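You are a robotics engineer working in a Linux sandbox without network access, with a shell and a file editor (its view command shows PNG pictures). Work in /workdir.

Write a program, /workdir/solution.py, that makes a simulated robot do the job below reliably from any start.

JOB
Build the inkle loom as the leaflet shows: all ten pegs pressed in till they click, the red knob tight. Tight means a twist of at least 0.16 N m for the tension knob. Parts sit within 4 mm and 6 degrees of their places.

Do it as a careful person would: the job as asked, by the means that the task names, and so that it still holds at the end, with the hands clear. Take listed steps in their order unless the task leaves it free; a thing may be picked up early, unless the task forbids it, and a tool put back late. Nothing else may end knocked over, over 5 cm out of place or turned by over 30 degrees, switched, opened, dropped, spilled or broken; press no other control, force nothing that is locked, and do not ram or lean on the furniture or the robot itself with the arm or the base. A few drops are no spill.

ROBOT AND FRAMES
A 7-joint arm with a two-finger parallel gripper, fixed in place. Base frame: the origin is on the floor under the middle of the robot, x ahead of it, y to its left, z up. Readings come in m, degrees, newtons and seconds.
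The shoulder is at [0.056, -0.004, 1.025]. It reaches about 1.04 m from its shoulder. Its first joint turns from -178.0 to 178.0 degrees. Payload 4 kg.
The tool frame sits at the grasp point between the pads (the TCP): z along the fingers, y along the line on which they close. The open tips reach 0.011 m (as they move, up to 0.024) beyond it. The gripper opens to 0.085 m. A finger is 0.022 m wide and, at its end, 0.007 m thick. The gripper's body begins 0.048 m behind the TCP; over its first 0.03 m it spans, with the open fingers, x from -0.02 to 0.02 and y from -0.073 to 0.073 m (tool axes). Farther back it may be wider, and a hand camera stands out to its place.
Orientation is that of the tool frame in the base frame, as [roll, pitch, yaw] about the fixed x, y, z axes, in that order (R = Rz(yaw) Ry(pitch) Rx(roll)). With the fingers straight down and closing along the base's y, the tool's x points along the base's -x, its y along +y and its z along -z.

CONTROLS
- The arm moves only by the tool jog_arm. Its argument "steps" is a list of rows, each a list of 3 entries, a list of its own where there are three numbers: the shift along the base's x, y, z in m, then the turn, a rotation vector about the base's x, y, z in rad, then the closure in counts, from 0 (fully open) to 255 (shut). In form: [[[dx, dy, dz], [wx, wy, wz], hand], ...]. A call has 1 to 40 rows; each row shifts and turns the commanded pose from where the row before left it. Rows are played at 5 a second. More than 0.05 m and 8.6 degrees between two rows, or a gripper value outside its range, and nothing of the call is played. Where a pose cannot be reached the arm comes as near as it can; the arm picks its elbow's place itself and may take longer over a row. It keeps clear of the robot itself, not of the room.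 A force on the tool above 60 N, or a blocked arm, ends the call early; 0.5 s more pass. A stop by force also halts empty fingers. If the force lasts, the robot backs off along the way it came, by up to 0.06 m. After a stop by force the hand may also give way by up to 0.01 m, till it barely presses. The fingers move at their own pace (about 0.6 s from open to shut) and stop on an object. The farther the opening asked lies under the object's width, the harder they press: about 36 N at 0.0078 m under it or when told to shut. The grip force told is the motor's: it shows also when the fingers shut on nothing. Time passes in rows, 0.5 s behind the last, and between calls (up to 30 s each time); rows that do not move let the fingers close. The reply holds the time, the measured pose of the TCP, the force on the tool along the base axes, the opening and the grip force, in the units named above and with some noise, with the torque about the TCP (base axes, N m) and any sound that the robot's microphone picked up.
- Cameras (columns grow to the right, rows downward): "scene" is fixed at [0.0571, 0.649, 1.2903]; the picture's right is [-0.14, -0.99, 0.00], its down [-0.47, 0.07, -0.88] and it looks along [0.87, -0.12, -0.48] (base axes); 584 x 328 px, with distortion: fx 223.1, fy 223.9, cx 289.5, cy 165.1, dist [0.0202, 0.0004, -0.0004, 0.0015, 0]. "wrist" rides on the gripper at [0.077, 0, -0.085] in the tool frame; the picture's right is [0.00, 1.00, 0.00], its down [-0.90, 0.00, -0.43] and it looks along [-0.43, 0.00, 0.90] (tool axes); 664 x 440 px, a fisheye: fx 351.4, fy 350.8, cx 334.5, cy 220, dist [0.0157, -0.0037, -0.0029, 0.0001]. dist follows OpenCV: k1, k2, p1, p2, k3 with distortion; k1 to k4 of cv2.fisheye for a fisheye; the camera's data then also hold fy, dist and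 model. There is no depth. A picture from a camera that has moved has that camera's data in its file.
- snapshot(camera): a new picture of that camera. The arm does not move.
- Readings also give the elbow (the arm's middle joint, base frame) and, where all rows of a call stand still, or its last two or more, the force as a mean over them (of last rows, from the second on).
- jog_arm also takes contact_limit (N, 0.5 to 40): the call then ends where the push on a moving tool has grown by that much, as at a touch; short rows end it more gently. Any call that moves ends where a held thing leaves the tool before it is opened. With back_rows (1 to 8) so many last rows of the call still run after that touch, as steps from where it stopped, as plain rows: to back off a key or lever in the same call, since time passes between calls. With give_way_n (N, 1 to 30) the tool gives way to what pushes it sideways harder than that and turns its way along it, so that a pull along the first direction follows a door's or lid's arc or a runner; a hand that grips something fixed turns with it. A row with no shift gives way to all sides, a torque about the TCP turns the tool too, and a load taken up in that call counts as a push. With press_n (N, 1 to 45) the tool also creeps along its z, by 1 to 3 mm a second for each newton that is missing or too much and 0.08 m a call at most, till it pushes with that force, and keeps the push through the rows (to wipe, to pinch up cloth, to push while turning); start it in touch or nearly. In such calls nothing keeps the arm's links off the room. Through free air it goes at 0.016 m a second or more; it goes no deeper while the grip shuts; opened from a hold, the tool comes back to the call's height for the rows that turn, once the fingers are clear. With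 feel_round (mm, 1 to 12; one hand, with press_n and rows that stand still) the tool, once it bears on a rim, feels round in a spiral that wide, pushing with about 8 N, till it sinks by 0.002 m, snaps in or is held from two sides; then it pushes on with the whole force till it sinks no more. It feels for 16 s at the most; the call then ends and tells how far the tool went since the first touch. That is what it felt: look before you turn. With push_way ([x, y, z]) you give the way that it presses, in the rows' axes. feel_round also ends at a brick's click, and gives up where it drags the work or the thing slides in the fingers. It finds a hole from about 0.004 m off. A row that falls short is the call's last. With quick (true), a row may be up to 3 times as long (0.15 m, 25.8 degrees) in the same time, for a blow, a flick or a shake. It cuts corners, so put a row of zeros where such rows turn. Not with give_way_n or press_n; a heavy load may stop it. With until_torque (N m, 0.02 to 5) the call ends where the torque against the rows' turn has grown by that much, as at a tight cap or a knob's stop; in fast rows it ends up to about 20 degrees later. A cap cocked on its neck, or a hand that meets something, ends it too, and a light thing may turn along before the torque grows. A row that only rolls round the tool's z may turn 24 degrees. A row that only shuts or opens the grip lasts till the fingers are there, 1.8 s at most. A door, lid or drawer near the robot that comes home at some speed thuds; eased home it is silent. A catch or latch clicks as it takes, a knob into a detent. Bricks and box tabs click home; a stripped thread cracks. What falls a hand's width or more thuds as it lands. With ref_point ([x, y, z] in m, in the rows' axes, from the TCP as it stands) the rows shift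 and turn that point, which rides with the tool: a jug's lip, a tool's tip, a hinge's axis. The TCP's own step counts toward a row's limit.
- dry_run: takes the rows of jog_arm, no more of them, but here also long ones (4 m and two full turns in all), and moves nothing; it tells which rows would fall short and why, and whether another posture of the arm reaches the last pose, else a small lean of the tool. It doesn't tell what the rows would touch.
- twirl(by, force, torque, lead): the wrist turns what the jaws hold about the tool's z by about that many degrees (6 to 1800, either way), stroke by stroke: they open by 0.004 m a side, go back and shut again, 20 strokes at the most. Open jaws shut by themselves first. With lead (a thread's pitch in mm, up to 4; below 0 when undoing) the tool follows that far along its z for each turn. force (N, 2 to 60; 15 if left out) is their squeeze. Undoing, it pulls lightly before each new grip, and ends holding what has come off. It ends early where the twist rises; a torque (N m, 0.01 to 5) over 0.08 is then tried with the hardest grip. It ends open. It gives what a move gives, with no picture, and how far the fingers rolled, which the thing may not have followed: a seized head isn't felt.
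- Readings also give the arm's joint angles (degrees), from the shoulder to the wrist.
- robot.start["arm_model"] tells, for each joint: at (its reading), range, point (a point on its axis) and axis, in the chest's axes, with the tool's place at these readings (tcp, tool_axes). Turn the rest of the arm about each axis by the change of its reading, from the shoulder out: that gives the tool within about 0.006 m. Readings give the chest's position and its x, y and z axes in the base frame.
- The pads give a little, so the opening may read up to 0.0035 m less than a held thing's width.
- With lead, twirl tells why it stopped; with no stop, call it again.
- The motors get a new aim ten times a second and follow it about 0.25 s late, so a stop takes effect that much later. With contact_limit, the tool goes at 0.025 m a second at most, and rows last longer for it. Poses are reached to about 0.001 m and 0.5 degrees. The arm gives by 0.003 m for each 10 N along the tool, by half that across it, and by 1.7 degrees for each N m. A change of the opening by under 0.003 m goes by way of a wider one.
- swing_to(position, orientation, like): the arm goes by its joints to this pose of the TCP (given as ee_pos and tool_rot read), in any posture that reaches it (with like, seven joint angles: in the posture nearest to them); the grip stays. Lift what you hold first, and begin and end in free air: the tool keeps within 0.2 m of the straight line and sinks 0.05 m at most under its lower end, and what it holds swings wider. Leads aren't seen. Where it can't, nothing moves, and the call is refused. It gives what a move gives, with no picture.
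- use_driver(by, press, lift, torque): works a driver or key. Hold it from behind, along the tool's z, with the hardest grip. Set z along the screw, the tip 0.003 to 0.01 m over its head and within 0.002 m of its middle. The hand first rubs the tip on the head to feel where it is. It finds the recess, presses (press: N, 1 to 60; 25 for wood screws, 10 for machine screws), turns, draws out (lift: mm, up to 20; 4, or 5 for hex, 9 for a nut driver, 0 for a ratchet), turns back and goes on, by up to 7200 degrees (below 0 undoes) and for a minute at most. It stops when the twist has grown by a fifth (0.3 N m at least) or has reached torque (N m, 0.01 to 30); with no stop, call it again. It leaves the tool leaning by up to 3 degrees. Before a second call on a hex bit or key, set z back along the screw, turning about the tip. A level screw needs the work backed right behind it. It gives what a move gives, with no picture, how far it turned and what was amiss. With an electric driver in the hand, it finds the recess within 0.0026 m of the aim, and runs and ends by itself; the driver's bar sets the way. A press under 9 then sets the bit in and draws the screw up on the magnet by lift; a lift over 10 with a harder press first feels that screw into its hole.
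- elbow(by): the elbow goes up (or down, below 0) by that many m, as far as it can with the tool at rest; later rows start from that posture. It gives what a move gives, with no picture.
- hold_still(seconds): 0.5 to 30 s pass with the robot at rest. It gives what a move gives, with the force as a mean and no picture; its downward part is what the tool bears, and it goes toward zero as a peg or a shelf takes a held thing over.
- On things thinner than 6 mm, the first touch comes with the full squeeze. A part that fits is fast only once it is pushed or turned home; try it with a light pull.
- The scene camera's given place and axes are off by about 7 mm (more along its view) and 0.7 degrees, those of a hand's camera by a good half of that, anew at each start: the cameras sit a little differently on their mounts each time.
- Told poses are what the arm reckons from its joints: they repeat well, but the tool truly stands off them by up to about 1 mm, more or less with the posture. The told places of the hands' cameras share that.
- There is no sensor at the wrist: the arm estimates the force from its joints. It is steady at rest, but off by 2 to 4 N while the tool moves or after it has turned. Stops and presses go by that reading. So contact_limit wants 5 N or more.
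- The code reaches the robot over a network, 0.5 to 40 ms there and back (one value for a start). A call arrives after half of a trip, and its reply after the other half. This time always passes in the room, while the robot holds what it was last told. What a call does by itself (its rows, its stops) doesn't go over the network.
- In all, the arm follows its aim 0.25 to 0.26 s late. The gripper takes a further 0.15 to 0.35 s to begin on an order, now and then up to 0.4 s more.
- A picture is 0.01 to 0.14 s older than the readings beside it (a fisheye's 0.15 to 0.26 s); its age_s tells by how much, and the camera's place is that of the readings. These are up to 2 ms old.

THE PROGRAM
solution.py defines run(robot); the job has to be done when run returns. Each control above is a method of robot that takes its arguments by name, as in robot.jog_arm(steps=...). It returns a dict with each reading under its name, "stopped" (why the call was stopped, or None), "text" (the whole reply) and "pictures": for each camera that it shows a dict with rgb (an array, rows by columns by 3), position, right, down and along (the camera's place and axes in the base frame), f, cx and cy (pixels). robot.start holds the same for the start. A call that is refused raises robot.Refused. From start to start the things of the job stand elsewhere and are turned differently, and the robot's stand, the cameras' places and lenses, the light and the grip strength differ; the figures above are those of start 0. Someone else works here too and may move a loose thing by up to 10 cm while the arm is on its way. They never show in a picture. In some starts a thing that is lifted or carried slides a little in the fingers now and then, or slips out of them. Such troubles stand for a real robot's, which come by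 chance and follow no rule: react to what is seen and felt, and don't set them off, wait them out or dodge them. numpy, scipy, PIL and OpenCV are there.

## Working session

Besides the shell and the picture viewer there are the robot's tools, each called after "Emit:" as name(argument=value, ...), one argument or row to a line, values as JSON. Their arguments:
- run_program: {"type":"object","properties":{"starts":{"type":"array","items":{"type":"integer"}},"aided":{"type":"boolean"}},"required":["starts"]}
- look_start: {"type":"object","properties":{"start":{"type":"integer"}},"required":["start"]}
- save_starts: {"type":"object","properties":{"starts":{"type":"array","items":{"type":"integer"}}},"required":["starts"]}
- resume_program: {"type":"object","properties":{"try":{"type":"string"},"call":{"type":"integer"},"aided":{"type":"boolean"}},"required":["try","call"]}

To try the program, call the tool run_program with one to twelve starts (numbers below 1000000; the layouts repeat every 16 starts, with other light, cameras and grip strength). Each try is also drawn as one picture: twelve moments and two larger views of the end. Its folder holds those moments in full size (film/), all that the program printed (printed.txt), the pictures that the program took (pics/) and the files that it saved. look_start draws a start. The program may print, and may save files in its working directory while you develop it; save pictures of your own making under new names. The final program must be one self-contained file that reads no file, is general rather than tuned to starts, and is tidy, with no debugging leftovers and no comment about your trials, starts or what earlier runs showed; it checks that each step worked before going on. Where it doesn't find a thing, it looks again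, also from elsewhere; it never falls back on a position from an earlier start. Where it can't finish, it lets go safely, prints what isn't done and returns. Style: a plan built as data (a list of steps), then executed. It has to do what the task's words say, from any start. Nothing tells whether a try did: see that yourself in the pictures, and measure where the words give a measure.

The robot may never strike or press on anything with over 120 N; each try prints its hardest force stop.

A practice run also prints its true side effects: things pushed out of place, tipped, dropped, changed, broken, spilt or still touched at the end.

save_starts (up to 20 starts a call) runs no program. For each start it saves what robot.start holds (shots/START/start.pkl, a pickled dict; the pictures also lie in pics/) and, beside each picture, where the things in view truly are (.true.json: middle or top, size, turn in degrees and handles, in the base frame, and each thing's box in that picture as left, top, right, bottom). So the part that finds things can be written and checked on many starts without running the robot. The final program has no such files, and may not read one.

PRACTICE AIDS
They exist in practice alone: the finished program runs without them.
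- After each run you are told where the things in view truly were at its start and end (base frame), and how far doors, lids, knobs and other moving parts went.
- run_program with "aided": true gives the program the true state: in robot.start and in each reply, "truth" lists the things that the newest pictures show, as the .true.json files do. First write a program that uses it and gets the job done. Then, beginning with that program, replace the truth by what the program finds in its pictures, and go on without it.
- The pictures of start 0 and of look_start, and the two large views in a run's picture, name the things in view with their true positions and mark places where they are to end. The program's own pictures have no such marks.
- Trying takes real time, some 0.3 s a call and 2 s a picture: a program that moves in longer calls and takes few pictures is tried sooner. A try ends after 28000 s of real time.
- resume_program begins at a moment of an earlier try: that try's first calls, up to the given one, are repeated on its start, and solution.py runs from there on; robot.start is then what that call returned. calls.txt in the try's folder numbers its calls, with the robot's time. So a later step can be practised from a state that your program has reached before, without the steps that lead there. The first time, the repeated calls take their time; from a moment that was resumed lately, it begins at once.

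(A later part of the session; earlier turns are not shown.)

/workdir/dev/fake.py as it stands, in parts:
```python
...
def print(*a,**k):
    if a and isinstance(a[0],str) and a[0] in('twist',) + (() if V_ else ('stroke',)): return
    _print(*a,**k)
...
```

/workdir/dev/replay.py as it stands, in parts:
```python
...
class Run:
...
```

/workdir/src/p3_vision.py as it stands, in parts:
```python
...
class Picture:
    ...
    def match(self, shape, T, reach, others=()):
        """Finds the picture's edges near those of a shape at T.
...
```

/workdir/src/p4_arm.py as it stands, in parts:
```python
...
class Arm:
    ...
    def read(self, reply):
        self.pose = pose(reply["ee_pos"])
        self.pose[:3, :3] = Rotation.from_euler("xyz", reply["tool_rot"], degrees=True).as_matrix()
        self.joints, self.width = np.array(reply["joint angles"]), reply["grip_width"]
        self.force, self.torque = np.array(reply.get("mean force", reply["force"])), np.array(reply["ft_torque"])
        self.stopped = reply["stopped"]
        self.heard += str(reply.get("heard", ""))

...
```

View /workdir/runs/022_start26/film.png

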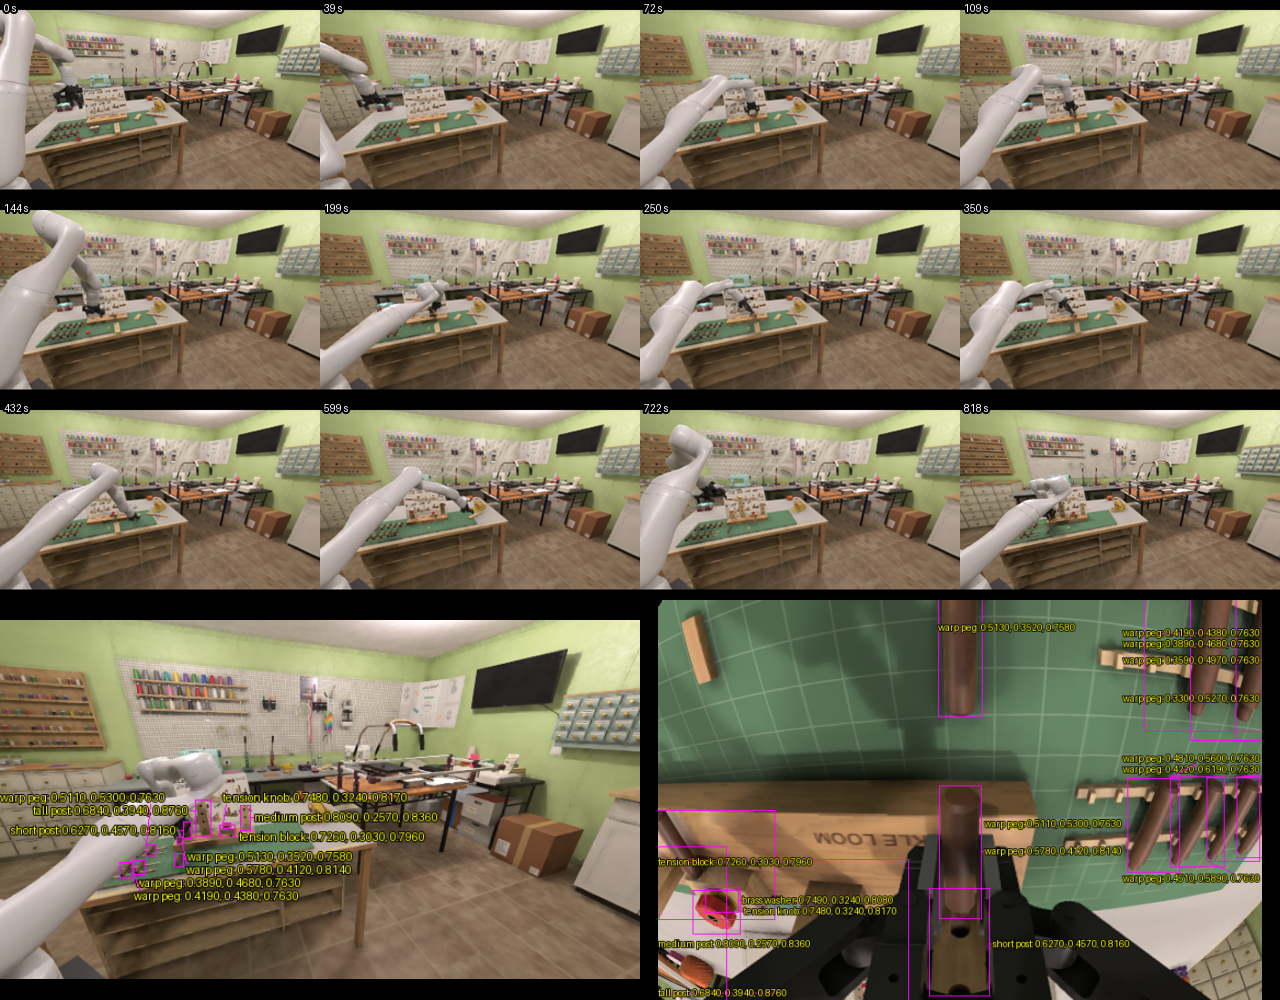

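```bash
cd /workdir && cat > tmp/a.py <<'E'
exec(open('/workdir/dev/replay.py').read())
import re
for s in (13,16,26):
    R=Run('022_start%d'%s); print('==',s)
    L=open(R.dir+'/log.txt').read().split('STEP 4')[1].split('STEP 5')[0].split('\n')
    out=[]
    for l in L:
        m=re.match(r'\s+pic (\d+)',l)
        if m:
            tr={t['name']:t for t in R.meta[int(m[1])+1][4]} if int(m[1])+1 in R.meta else {}
            tr={t['name']:t for t in R.meta[int(m[1])][4]}
            k=tr.get('tension knob'); b=tr.get('tension block')
            if k and b: out.append('knob rel %4.0f z %.3f blockyaw %.0f'%((k['yaw']-b['yaw'])%360,k['centre'][2],b['yaw']))
        if 'check_base' in l: out.append(l.split(' at ')[1])
        if ' grip<tighten' in l or 'wind<tighten' in l and 'until' in l: out.append(re.search(r'F \[.*\] w[\d.]+',l)[0].split(' q')[0])
        if l.startswith('stroke'): print(' | '.join(out),'|',l); out=[]
E
python3 tmp/a.py | cut -c1-250
```

```text
== 13
knob rel  329 z 0.825 blockyaw -45 | [300.7 643.5 783.9] yaw -44.99 | knob rel  329 z 0.825 blockyaw -45 | [299.7 643.7 784.3] yaw -44.83 | F [-0.4  0.7  0.8] w30.8 | F [ 0.6  2.8 -1.5] w30.8 | F [ 1.4  2.6 -1.3] w50.8 | stroke 160 175 True 0.37 0.42
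knob rel  243 z 0.824 blockyaw -45 | [299.5 643.6 784.1] yaw -44.85 | F [-0.5  1.9 -0.8] w31.2 | F [-1.3  2.4  0.9] w31.2 | F [0.1 0.8 0.3] w50.8 | stroke 160 265 True 0.4 0.38
knob rel  152 z 0.824 blockyaw -45 | [299.4 643.8 783.9] yaw -44.84 | F [ 0.2 -0.8  1.6] w31.2 | F [-0.   3.3 -2.5] w31.2 | F [ 0.   2.3 -3.1] w50.8 | stroke 160 406 True 0.45 0.43
knob rel   11 z 0.824 blockyaw -45 | [299.3 643.7 783.7] yaw -44.84 | F [-0.1  1.9 -0.2] w32.0 | F [-1.   2.3 -1.7] w32.0 | F [-0.9  1.3 -2.2] w51.6 | stroke 160 529 True 0.38 0.49
knob rel  247 z 0.823 blockyaw -45 | [299.2 643.9 783.8] yaw -44.92 | F [-2.1  0.1 -0.7] w31.6 | F [ 1.3  1.6 -0.5] w31.6 | F [ 1.8  1.4 -0.6] w51.2 | stroke 160 651 True 0.39 0.41
knob rel  126 z 0.823 blockyaw -45 | [299.4 643.6 783.6] yaw -45.01 | F [ 0.9 -0.6  1.8] w31.6 | F [ 0.2  3.2 -1.9] w31.6 | F [ 0.8  2.4 -2.4] w51.2 | stroke 160 752 True 0.36 0.4
knob rel   24 z 0.822 blockyaw -45 | [299.1 643.7 783.8] yaw -44.95 | F [-0.3  0.6 -0.5] w31.2 | F [-0.6  4.  -2.9] w31.2 | F [-0.4  3.1 -2.5] w50.8 | stroke 160 941 True 0.4 0.39
knob rel  196 z 0.822 blockyaw -45 | [299.3 643.4 784. ] yaw -45.04 | F [0.5 0.9 0.2] w32.0 | F [ 0.5  0.8 -1.3] w32.0 | F [ 0.5 -0.4 -1.9] w51.6 | stroke 160 1016 True 0.32 0.36
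knob rel  120 z 0.821 blockyaw -45 | [299.2 643.5 783.9] yaw -45.01 | F [ 0.7 -0.7 -0.4] w30.8 | F [ 1.1  0.6 -1.5] w30.8 | F [ 1.   0.6 -1.5] w50.8 | stroke 160 1082 True 0.43 0.49
knob rel   54 z 0.821 blockyaw -45 | [299.5 643.6 783.9] yaw -45.03 | F [-0.6 -0.2  0.1] w31.2 | F [-0.2  2.1 -1.5] w31.2 | F [ 0.8  1.1 -1.7] w50.8 | stroke 160 1196 True 0.49 0.44
knob rel  302 z 0.821 blockyaw -45 | [299.3 643.5 783.8] yaw -45.01 | F [-0.4 -0.4 -0.1] w31.2 | F [1.1 0.6 0.7] w31.2 | F [1.7 0.2 0.1] w50.8 | stroke 160 1264 True 0.36 0.36
knob rel  233 z 0.821 blockyaw -45 | [299.8 643.4 783.6] yaw -45.04 | F [ 0.7  1.9 -1. ] w31.6 | F [-0.1 -0.4  1.4] w31.2 | F [-0.2 -1.   1.3] w50.8 | stroke 160 1584 False -0.04 -0.08
knob rel  274 z 0.819 blockyaw -45 | [299.6 643.5 783.8] yaw -45.02 | F [ 0.4 -3.4  1.8] w31.2 | F [-0.1  3.8 -2.3] w31.2 | F [ 0.5  3.1 -1.2] w50.8 | stroke 160 1713 True 0.4 0.39
knob rel  145 z 0.819 blockyaw -45 | [299.4 643.5 783.9] yaw -44.98 | F [ 0.2  1.9 -0.6] w31.2 | F [1.8 0.1 1.1] w31.2 | F [ 0.9 -0.5 -0.2] w50.8 | stroke 160 2033 False -0.03 0.01
knob rel  185 z 0.818 blockyaw -45 | [299.2 643.2 782.8] yaw -44.88 | F [ 1.   3.7 -1.3] w31.6 | F [3.7 0.7 0.5] w31.6 | F [ 1.4 -1.7 -0. ] w51.2 | stroke 64 2160 False 0.11 0.13
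knob rel   58 z 0.817 blockyaw -45 | [299.7 643.8 784.5] yaw -44.90 | F [ 0.  -1.8 -0.1] w31.6 | F [ 1.1 -1.2  1.5] w31.6 | F [ 1.4 -0.2 -0. ] w51.2 | stroke 16 2192 False -0.07 -0.08
knob rel   26 z 0.817 blockyaw -45 | [299.7 644.  784.5] yaw -44.89 | F [ 0.7 -0.  -0.2] w31.6 | F [-0.1 -0.8 -0.3] w31.6 | F [-0.1 -0.4 -0.6] w51.2 | stroke 16 2224 False 0.12 0.09
knob rel  354 z 0.817 blockyaw -45 | [299.9 643.9 784.7] yaw -44.88 | F [0.7 0.7 1.5] w31.6 | F [-0.1  1.5 -1.1] w31.6 | F [-0.1  1.  -0.7] w51.6 | stroke 16 2256 False 0.19 0.04
knob rel  322 z 0.817 blockyaw -45 | [300.  643.9 784.7] yaw -44.90 | F [-0.6 -0.4  0.1] w32.0 | F [-4.4 -0.8 -0.5] w30.8 | F [-1.6  0.  -0.5] w50.8 | stroke 16 2287 False 0.33 -0.14
knob rel  304 z 0.817 blockyaw -45 | [300.  644.  784.7] yaw -44.86 | F [-1.5  0.1  0.4] w30.8 | F [-0.6  1.  -0.6] w30.8 | F [-0.1 -0.  -0.7] w50.8 | stroke 16 2292 True -0.53 -0.04
knob rel  300 z 0.817 blockyaw -45 | [299.9 644.1 784.7] yaw -44.86 | F [-0.5  0.8 -1. ] w31.2 | F [-4.7  1.6  2.5] w30.8 | F [-2.6  0.7  2. ] w50.8 | stroke 16 2296 True -0.37 0.09
knob rel  301 z 0.817 blockyaw -45 | [299.9 644.3 784.5] yaw -44.87 | F [-2.1 -0.5  2. ] w31.2 | F [-2.  -0.7 -0.5] w30.8 | F [-1.4 -0.4  0.1] w50.8 | stroke 16 2299 True -0.52 0.01
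knob rel  302 z 0.817 blockyaw -45 | [299.9 644.3 784.5] yaw -44.87 | F [-1.2  0.4  1.6] w31.2 | F [ 0.4  1.  -2.8] w30.8 | F [ 0.6  1.1 -2.3] w50.8 | stroke 16 2304 True -0.63 -0.07
knob rel  301 z 0.817 blockyaw -45 | [299.9 644.2 784.4] yaw -44.88 | F [-0.2  0.5 -1.6] w31.2 | F [-1.  -0.1 -0.6] w30.8 | F [-0.2 -0.4 -1.4] w50.8 | stroke 16 2308 True -0.35 0.06
knob rel  302 z 0.817 blockyaw -45 | [300.  644.5 784.6] yaw -44.86 | F [ 1.2  0.1 -1.1] w31.2 | F [-1.2 -0.8  0.6] w30.8 | F [-1.  -0.7  0.9] w50.8 | stroke 16 2310 True -0.48 -0.04
knob rel  303 z 0.817 blockyaw -45 | [300.  644.6 784.4] yaw -44.87 | F [-1.7  0.2  0.7] w31.2 | F [-0.8 -0.4  2.5] w30.8 | F [0.2 0.6 1.4] w50.8 | stroke 16 2313 True -0.38 0.01
knob rel  303 z 0.817 blockyaw -45 | [300.  644.4 784.3] yaw -44.87 | F [ 1.3 -0.5  0.3] w31.2 | F [-1.4 -0.4  0.3] w30.8 | F [-1.1 -1.1  0.4] w50.8 | stroke 16 2320 True -0.43 0.08
knob rel  298 z 0.817 blockyaw -45 | [300.  644.4 784.4] yaw -44.87 | F [-2.4 -1.4  1.3] w31.6 | F [ 1.8 -1.   1.6] w30.8 | F [ 1.9 -1.1  1.2] w50.8 | stroke 16 2328 True -0.45 0.11
knob rel  297 z 0.817 blockyaw -45 | [300.1 644.5 784.4] yaw -44.86 | F [-0.  -0.3  1.2] w31.6 | F [-2.7  1.8  1. ] w30.8 | F [-1.   0.9  1. ] w50.8 | stroke 16 2336 True -0.45 0.02
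knob rel  297 z 0.817 blockyaw -45 | [299.9 644.4 784.4] yaw -44.85 | F [-2.3  0.3  0.4] w31.6 | F [-0.6  0.8  0.6] w30.8 | F [0.6 0.4 0. ] w50.8 | stroke 16 2345 True -0.38 0.08
== 16
knob rel  260 z 0.825 blockyaw -45 | [351.6 646.7 783.3] yaw -44.94 | knob rel  260 z 0.825 blockyaw -45 | [350.9 646.3 783.1] yaw -44.93 | F [ 1.1 -3.1 -0.6] w31.9 | F [-4.9 -0.8  2.7] w31.9 | F [-1.   0.2  0.6] w51.2 | stroke 80 248 False -0.07 0.0
knob rel  100 z 0.824 blockyaw -45 | [351.1 646.5 783.1] yaw -44.98 | F [-2.  -0.8  2.4] w31.1 | F [-5.5 -5.2  2.9] w31.1 | F [-0.7 -2.1  0.3] w51.2 | stroke 80 408 False -0.07 -0.16
knob rel  298 z 0.824 blockyaw -45 | [350.8 646.6 783. ] yaw -45.01 | F [-1.  -2.1  1.2] w31.6 | F [-4.2 -2.1  2.3] w31.6 | F [-2.3 -0.9  0.4] w51.5 | stroke 80 567 False -0.11 -0.18
knob rel  139 z 0.823 blockyaw -45 | [351.  646.5 783.2] yaw -44.98 | F [ 0.  -2.5  2.6] w31.9 | F [-6.3 -2.6  1.2] w31.9 | F [-2.4 -0.4 -1.7] w51.2 | stroke 80 728 False -0.13 -0.09
knob rel  339 z 0.822 blockyaw -45 | [351.  646.7 783.4] yaw -45.00 | F [-2.  -1.4  0.8] w31.1 | F [-4.7 -4.3 -0.3] w31.1 | F [-1.5 -0.9 -2.3] w51.2 | stroke 80 888 False -0.29 -0.3
knob rel  178 z 0.822 blockyaw -45 | [350.9 646.8 783.2] yaw -45.01 | F [-1.6 -1.  -1.6] w31.6 | F [-1.8 -3.  -0.3] w31.6 | F [-1.2 -2.1 -0.2] w51.5 | stroke 80 1048 False -0.08 -0.04
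knob rel   20 z 0.821 blockyaw -45 | [350.4 646.7 783.2] yaw -45.00 | F [ 0.9 -1.8  1.5] w31.9 | F [-3.3 -2.1  1. ] w31.9 | F [-1.3  0.4 -1. ] w51.2 | stroke 80 1208 False -0.01 0.05
knob rel  220 z 0.821 blockyaw -45 | [351.  646.5 783.3] yaw -45.07 | F [-2.8 -1.   1.1] w31.1 | F [-2.3 -4.5  2.3] w31.1 | F [ 0.6 -1.9  0.8] w51.2 | stroke 80 1368 False -0.01 0.03
knob rel   58 z 0.820 blockyaw -45 | [351.  646.8 783.4] yaw -45.11 | F [ 0.4 -2.4  0.6] w31.6 | F [-3.7 -2.7 -1.1] w31.6 | F [-2.5 -1.9 -1.5] w51.5 | stroke 80 1528 False -0.13 -0.06
knob rel  260 z 0.820 blockyaw -45 | [350.9 646.3 783.4] yaw -45.19 | F [-1.9 -1.4  0.1] w31.9 | F [-2.2 -3.   2.4] w31.9 | F [-0.5 -1.9  1.4] w51.2 | stroke 80 1688 False 0.03 0.06
knob rel  100 z 0.819 blockyaw -45 | [350.9 646.7 783.4] yaw -45.16 | F [ 0.2 -0.9  0.1] w31.1 | F [-2.7 -2.8  0.7] w31.1 | F [-2.  -0.7  0.6] w51.2 | stroke 80 1848 False -0.14 -0.08
knob rel  299 z 0.819 blockyaw -46 | [351.  646.5 783.5] yaw -45.28 | F [-1.2 -2.4  1.3] w31.6 | F [-3.4 -2.5  2.6] w31.1 | F [-2.  -0.3  1. ] w51.2 | stroke 80 2008 False 0.04 0.15
knob rel  143 z 0.818 blockyaw -46 | [350.9 646.3 783.6] yaw -45.27 | F [-0.3 -0.6 -0.3] w31.6 | F [-6.5 -4.4  5.8] w31.6 | F [-2.8 -0.1  1.3] w51.5 | stroke 76 2160 False 0.0 0.01
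knob rel  354 z 0.817 blockyaw -46 | [350.9 646.  783.6] yaw -45.29 | F [-1.4  1.9  2.4] w31.6 | F [-3.9  1.2 -1.9] w31.6 | F [-2.5  0.6 -1.7] w50.7 | stroke 16 2192 False -0.14 -0.19
knob rel  323 z 0.817 blockyaw -46 | [350.8 646.3 783.7] yaw -45.30 | F [-1.   0.2 -1.6] w31.6 | F [-1.7  1.   0.3] w31.6 | F [-0.7 -0.1 -0.7] w50.7 | stroke 16 2223 False -0.12 -0.15
knob rel  290 z 0.817 blockyaw -45 | [351.4 646.5 783.7] yaw -45.25 | F [-1.7  0.6  0.9] w31.9 | F [-3.7 -0.6 -0.5] w31.9 | F [-0.6  0.4 -0.9] w50.7 | stroke 16 2255 False -0.04 -0.05
knob rel  258 z 0.817 blockyaw -45 | [351.  646.5 783.6] yaw -45.23 | F [-1.4  0.7 -0.9] w31.9 | F [-0.7  0.7  0.4] w30.8 | F [ 0.5  0.2 -0.4] w51.2 | stroke 16 2287 False 0.28 0.03
knob rel  241 z 0.817 blockyaw -45 | [351.  646.6 783.7] yaw -45.27 | F [-0.1  0.5  0.5] w30.8 | F [-3.3  0.1 -0.6] w30.8 | F [-1.9 -0.  -0.7] w51.2 | stroke 16 2319 False 0.34 0.19
knob rel  239 z 0.817 blockyaw -45 | [351.4 646.8 783.9] yaw -45.26 | F [-1.1 -0.4  0.8] w31.1 | F [0.1 2.8 1.2] w31.1 | F [0.7 1.6 0.9] w51.5 | stroke 16 2325 True 0.15 0.3
knob rel  238 z 0.817 blockyaw -45 | [350.9 646.9 784. ] yaw -45.18 | F [-2.1  0.8  1.1] w31.1 | F [-3.7  0.7 -1.3] w31.1 | F [-0.1 -0.3 -1. ] w51.2 | stroke 16 2356 False 0.14 0.0
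knob rel  238 z 0.817 blockyaw -45 | [350.9 646.8 784. ] yaw -45.11 | F [-1.5  1.2 -0.2] w31.1 | F [-4.2  0.4 -0.5] w31.1 | F [-2.3  0.1 -1. ] w51.2 | stroke 16 2388 False 0.18 -0.01
knob rel  238 z 0.817 blockyaw -45 | [350.7 647.3 784.1] yaw -45.01 | F [0.2 0.5 0. ] w31.1 | F [-5.1  2.1 -0.8] w31.1 | F [-3.1  0.7 -1.1] w51.2 | stroke 16 2420 False -0.13 -0.14
knob rel  238 z 0.817 blockyaw -45 | [350.3 647.4 784.3] yaw -44.97 | F [-0.2  0.1 -0.9] w31.1 | F [-5.   1.2  0.7] w31.1 | F [-3.5  0.8  0.2] w51.2 | stroke 16 2452 False 0.04 -0.08
knob rel  238 z 0.817 blockyaw -45 | [350.  647.4 784. ] yaw -44.85 | F [-1.8 -0.4  1. ] w31.1 | F [-5.1 -1.6  0.6] w31.1 | F [-1.  -0.9  0.4] w51.2 | stroke 16 2484 False 0.23 0.14
knob rel  238 z 0.817 blockyaw -45 | [350.1 647.6 783.8] yaw -44.84 | F [ 0.2 -0.  -0.2] w31.1 | F [-2.9  2.5  0.7] w31.1 | F [-1.1  1.8  0.7] w51.2 | stroke 16 2516 False -0.08 -0.14
knob rel  237 z 0.817 blockyaw -45 | [350.  647.6 784. ] yaw -44.81 | F [-1.   2.8  1.9] w31.1 | F [-0.8 -2.2 -0.2] w31.6 | F [-0.4 -2.2 -0.2] w51.5 | stroke 16 2526 True 0.06 0.14
knob rel  237 z 0.817 blockyaw -45 | [350.2 647.2 783.9] yaw -45.00 | F [-1.5 -0.9 -0.3] w31.1 | F [-0.5  0.6 -0.5] w31.1 | F [-0.2  0.1 -0.8] w51.5 | stroke 16 2557 False 0.14 0.03
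knob rel  237 z 0.817 blockyaw -45 | [350.2 647.3 784. ] yaw -45.03 | F [-0.8 -0.2  0.1] w31.1 | F [-2.5 -1.4 -0.8] w31.1 | F [-1.6 -1.5 -0.9] w51.5 | stroke 16 2589 False -0.09 -0.11
knob rel  237 z 0.817 blockyaw -45 | [350.4 647.4 784.2] yaw -45.08 | F [-1.7 -0.6 -0.2] w31.6 | F [-1.9  0.9 -0.6] w31.1 | F [-0.6  0.8 -0.7] w51.5 | stroke 16 2621 False -0.12 -0.07
knob rel  237 z 0.817 blockyaw -45 | [350.2 647.3 783.9] yaw -45.04 | F [-0.6  1.9 -1. ] w31.1 | F [-4.2  0.1  0.4] w31.1 | F [-2.1 -0.1  0.4] w51.5 | stroke 16 2652 False -0.02 0.06
knob rel  237 z 0.817 blockyaw -45 | [350.4 647.9 784.9] yaw -45.05 | F [-2.2 -1.9  1.7] w31.6 | F [-1.8  1.   0.2] w31.1 | F [ 0.2  1.9 -0.2] w51.5 | stroke 16 2684 False -0.02 -0.08
knob rel  236 z 0.817 blockyaw -45 | [350.6 648.  784.4] yaw -45.08 | F [-0.1  0.4 -0.1] w31.6 | F [-2.5  2.5 -0.5] w31.1 | F [-1.2  2.  -1.2] w51.5 | stroke 16 2716 False -0.11 -0.29
knob rel  236 z 0.817 blockyaw -45 | [350.5 648.  784. ] yaw -45.05 | F [-1.7  2.2  0.4] w31.6 | F [-2.6  0.4 -1.2] w31.1 | F [-1.   0.1 -0.9] w51.5 | stroke 16 2748 False 0.02 0.0
knob rel  236 z 0.817 blockyaw -45 | [350.5 648.1 784.3] yaw -45.00 | F [ 0.6 -0.  -0.5] w31.6 | F [-3.3 -0.6  0.3] w31.1 | F [-1.9 -0.5  0.3] w51.5 | stroke 16 2780 False 0.01 -0.03
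knob rel  236 z 0.817 blockyaw -45 | [350.7 648.1 784.2] yaw -44.98 | F [-2.1  0.2 -0.1] w31.6 | F [-3.9  1.1  0.3] w31.1 | F [-1.9  0.5 -0. ] w51.5 | stroke 16 2812 False -0.02 0.17
knob rel  236 z 0.817 blockyaw -45 | [350.6 648.4 784.1] yaw -44.96 | F [-1.1  0.8  1.3] w31.6 | F [-2.5  0.6 -0.2] w31.1 | F [-1.   0.1 -0.4] w51.5 | stroke 16 2844 False -0.04 -0.19
knob rel  236 z 0.817 blockyaw -45 | [350.6 648.4 784. ] yaw -44.89 | F [-0.3 -0.2 -1.9] w31.6 | F [-4.5  1.1  1.4] w31.1 | F [-2.   0.9  0.8] w51.5 | stroke 16 2876 False -0.16 0.0
knob rel  236 z 0.817 blockyaw -45 | [350.5 648.6 783.7] yaw -44.87 | F [-2.1  1.2  1. ] w31.6 | F [-1.8  1.1  0.5] w31.1 | F [-0.7  0.6 -0.2] w51.5 | stroke 16 2907 False 0.06 -0.01
knob rel  236 z 0.817 blockyaw -45 | [350.3 649.  784.2] yaw -44.88 | F [-1.6  0.9  0.5] w31.6 | F [-1.7  0.3 -0.5] w31.1 | F [-0.9 -0.4 -0.7] w51.5 | stroke 16 2939 False -0.11 0.02
knob rel  236 z 0.817 blockyaw -45 | [350.2 649.  784.1] yaw -44.87 | F [-1.1 -1.3 -0. ] w31.6 | F [-1.9  2.8  0.1] w31.1 | F [-0.6  2.4 -0.4] w51.5 | stroke 16 2971 False 0.16 0.0
knob rel  235 z 0.817 blockyaw -45 | [350.2 648.8 784.3] yaw -44.80 | F [-2.1  0.7  1. ] w31.6 | F [-3.3 -0.2 -1.3] w31.1 | F [-0.7 -0.9 -1.6] w51.5 | stroke 16 3003 False 0.07 0.16
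== 26
knob rel   84 z 0.825 blockyaw -46 | [250.2 743.5 783.6] yaw -45.31 | knob rel   84 z 0.825 blockyaw -46 | [249.6 743.6 783.5] yaw -45.33 | F [0.5 1.1 0.3] w31.7 | F [-1.1 -0.7  0.2] w31.3 | F [-0.2 -0.   0.1] w51.5 | stroke 64 216 False -0.22 -0.06
knob rel  318 z 0.824 blockyaw -46 | [249.9 743.5 783.4] yaw -45.37 | F [-2.1 -0.9 -1.1] w32.0 | F [ 2.3 -3.3  0.9] w32.0 | F [1.3 0.2 0.9] w50.8 | stroke 64 345 False -0.11 -0.07
knob rel  190 z 0.824 blockyaw -46 | [251.  743.  783.3] yaw -45.74 | F [ 0.2 -1.6  1.5] w31.7 | F [-1.9 -1.2  0.1] w31.7 | F [-0.1 -0.7  0.2] w50.8 | stroke 64 473 False 0.06 -0.07
knob rel   61 z 0.823 blockyaw -46 | [251.  742.9 783.4] yaw -45.75 | F [-1.3  0.  -0.4] w31.0 | F [ 0.4 -2.9  2.4] w31.0 | F [ 0.8 -1.   1.4] w51.1 | stroke 64 601 False -0.04 -0.1
knob rel  294 z 0.823 blockyaw -47 | [251.  742.4 783.4] yaw -45.95 | F [-0.3  0.1  0.3] w31.7 | F [-0.4 -3.1  1.9] w31.7 | F [ 0.9 -1.1  1.3] w51.5 | stroke 64 729 False 0.07 0.12
knob rel  167 z 0.822 blockyaw -47 | [252.  742.5 783.4] yaw -46.15 | F [-0.6 -1.5  1. ] w32.0 | F [-2.4 -3.4  1. ] w32.0 | F [ 0.6 -0.4  0.4] w51.1 | stroke 64 857 False -0.02 0.01
knob rel   39 z 0.822 blockyaw -47 | [252.  742.2 783.3] yaw -46.20 | F [-0.1 -0.8 -0.6] w31.7 | F [-0.9 -1.8  1.3] w31.7 | F [ 0.1 -0.6  1.4] w50.8 | stroke 64 985 False 0.15 0.1
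knob rel  270 z 0.822 blockyaw -47 | [252.3 741.9 783.3] yaw -46.38 | F [-1.6 -1.7  0.1] w31.0 | F [-1.3 -4.2  0.8] w31.0 | F [ 1.  -1.8  0.4] w51.1 | stroke 64 1113 False -0.1 -0.13
knob rel  142 z 0.821 blockyaw -47 | [252.1 741.8 783.4] yaw -46.44 | F [ 0.5 -1.   0.9] w31.7 | F [-3.2 -2.5  1.5] w31.7 | F [0.3 0.1 0.5] w50.8 | stroke 64 1241 False -0.24 -0.08
knob rel   15 z 0.821 blockyaw -47 | [252.4 741.9 783.3] yaw -46.44 | F [-1.5  1.   0.2] w32.0 | F [-1.2 -3.9  0.8] w32.0 | F [ 0.2 -2.3  0.5] w51.1 | stroke 64 1369 False 0.13 0.0
knob rel  247 z 0.820 blockyaw -47 | [252.7 741.6 783.2] yaw -46.62 | F [-1.  -2.7  1. ] w31.7 | F [-1.5 -0.6  1.9] w31.7 | F [-0.1  0.1  1. ] w51.5 | stroke 64 1497 False -0.18 -0.22
knob rel  117 z 0.820 blockyaw -47 | [252.6 741.3 783.3] yaw -46.75 | F [-1.5  1.3 -0.4] w31.3 | F [-0.8 -3.5  1.3] w31.3 | F [ 0.1 -0.8  1.1] w51.1 | stroke 64 1625 False 0.15 0.14
knob rel  351 z 0.819 blockyaw -48 | [253.2 740.9 783.2] yaw -46.94 | F [-2.  -0.4 -0.7] w32.0 | F [-0.4 -1.7  2. ] w31.7 | F [ 0.  -1.5  1.6] w50.8 | stroke 64 1753 False 0.1 0.07
knob rel  224 z 0.819 blockyaw -48 | [253.3 740.7 783.2] yaw -47.06 | F [ 0.1 -2.   1.6] w32.0 | F [-2.8 -2.3  1.6] w32.0 | F [-1.2 -1.4  0.4] w51.1 | stroke 64 1881 False 0.06 0.04
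knob rel   96 z 0.818 blockyaw -48 | [253.3 740.8 783.2] yaw -47.01 | F [-0.7 -0.1  1.1] w31.7 | F [-0.3 -0.7 -0.5] w31.3 | F [ 0.4 -0.9 -0.3] w51.1 | stroke 64 2009 False 0.04 0.07
knob rel  326 z 0.818 blockyaw -48 | [253.8 739.9 783.2] yaw -47.29 | F [-0.8 -2.3  0.1] w31.7 | F [-2.2 -3.6 -1.2] w31.3 | F [-0.1 -1.9 -0.6] w51.1 | stroke 64 2137 False 0.03 0.06
knob rel  200 z 0.818 blockyaw -48 | [253.9 739.4 783.8] yaw -47.53 | F [ 0.2  0.1 -0.1] w31.7 | F [-3.5  2.6  1.1] w31.7 | F [-1.4  1.   0.9] w50.8 | stroke 16 2169 False 0.07 -0.01
knob rel  167 z 0.817 blockyaw -48 | [254.  739.6 783.9] yaw -47.49 | F [-0.4  1.5 -0.5] w31.3 | F [-3.2 -1.9  0.4] w31.3 | F [-0.2 -1.1  0.2] w51.5 | stroke 16 2201 False 0.27 0.09
knob rel  134 z 0.817 blockyaw -48 | [254.  739.7 783.9] yaw -47.55 | F [-1.3 -0.8  1.2] w31.0 | F [-4.1 -2.1 -1.4] w31.0 | F [-0.4  0.2 -1.7] w51.1 | stroke 16 2233 False 0.04 0.05
knob rel  101 z 0.817 blockyaw -48 | [253.9 739.6 784.1] yaw -47.55 | F [-1.  -0.3 -1. ] w31.3 | F [-3.7  1.8  1.1] w31.0 | F [-1.7  1.6  1.3] w51.1 | stroke 16 2265 False 0.24 -0.26
knob rel   70 z 0.817 blockyaw -48 | [253.5 739.7 783.9] yaw -47.53 | F [-2.3  0.9  1.8] w31.3 | F [-0.1  1.   2.2] w31.7 | F [0.2 0.3 2.1] w51.5 | stroke 16 2282 True 0.11 0.09
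knob rel   60 z 0.817 blockyaw -48 | [253.5 739.9 783.8] yaw -47.49 | F [ 0.1 -0.4  0.3] w32.0 | F [0.1 0.5 0.4] w31.3 | F [0.8 0.4 0.4] w51.5 | stroke 16 2299 True 0.1 0.08
knob rel   60 z 0.817 blockyaw -48 | [254.  739.4 783.8] yaw -47.64 | F [-1.   0.9 -1.2] w32.0 | F [-1.2 -1.2  1.4] w32.0 | F [-0.2 -0.9  1.6] w51.1 | stroke 16 2331 False 0.2 0.08
knob rel   58 z 0.817 blockyaw -48 | [254.1 739.6 783.8] yaw -47.69 | F [ 0.3 -0.5  2.2] w32.0 | F [-1.7  1.7  0. ] w31.7 | F [-0.4  1.   0. ] w51.5 | stroke 16 2350 True 0.11 0.01
```

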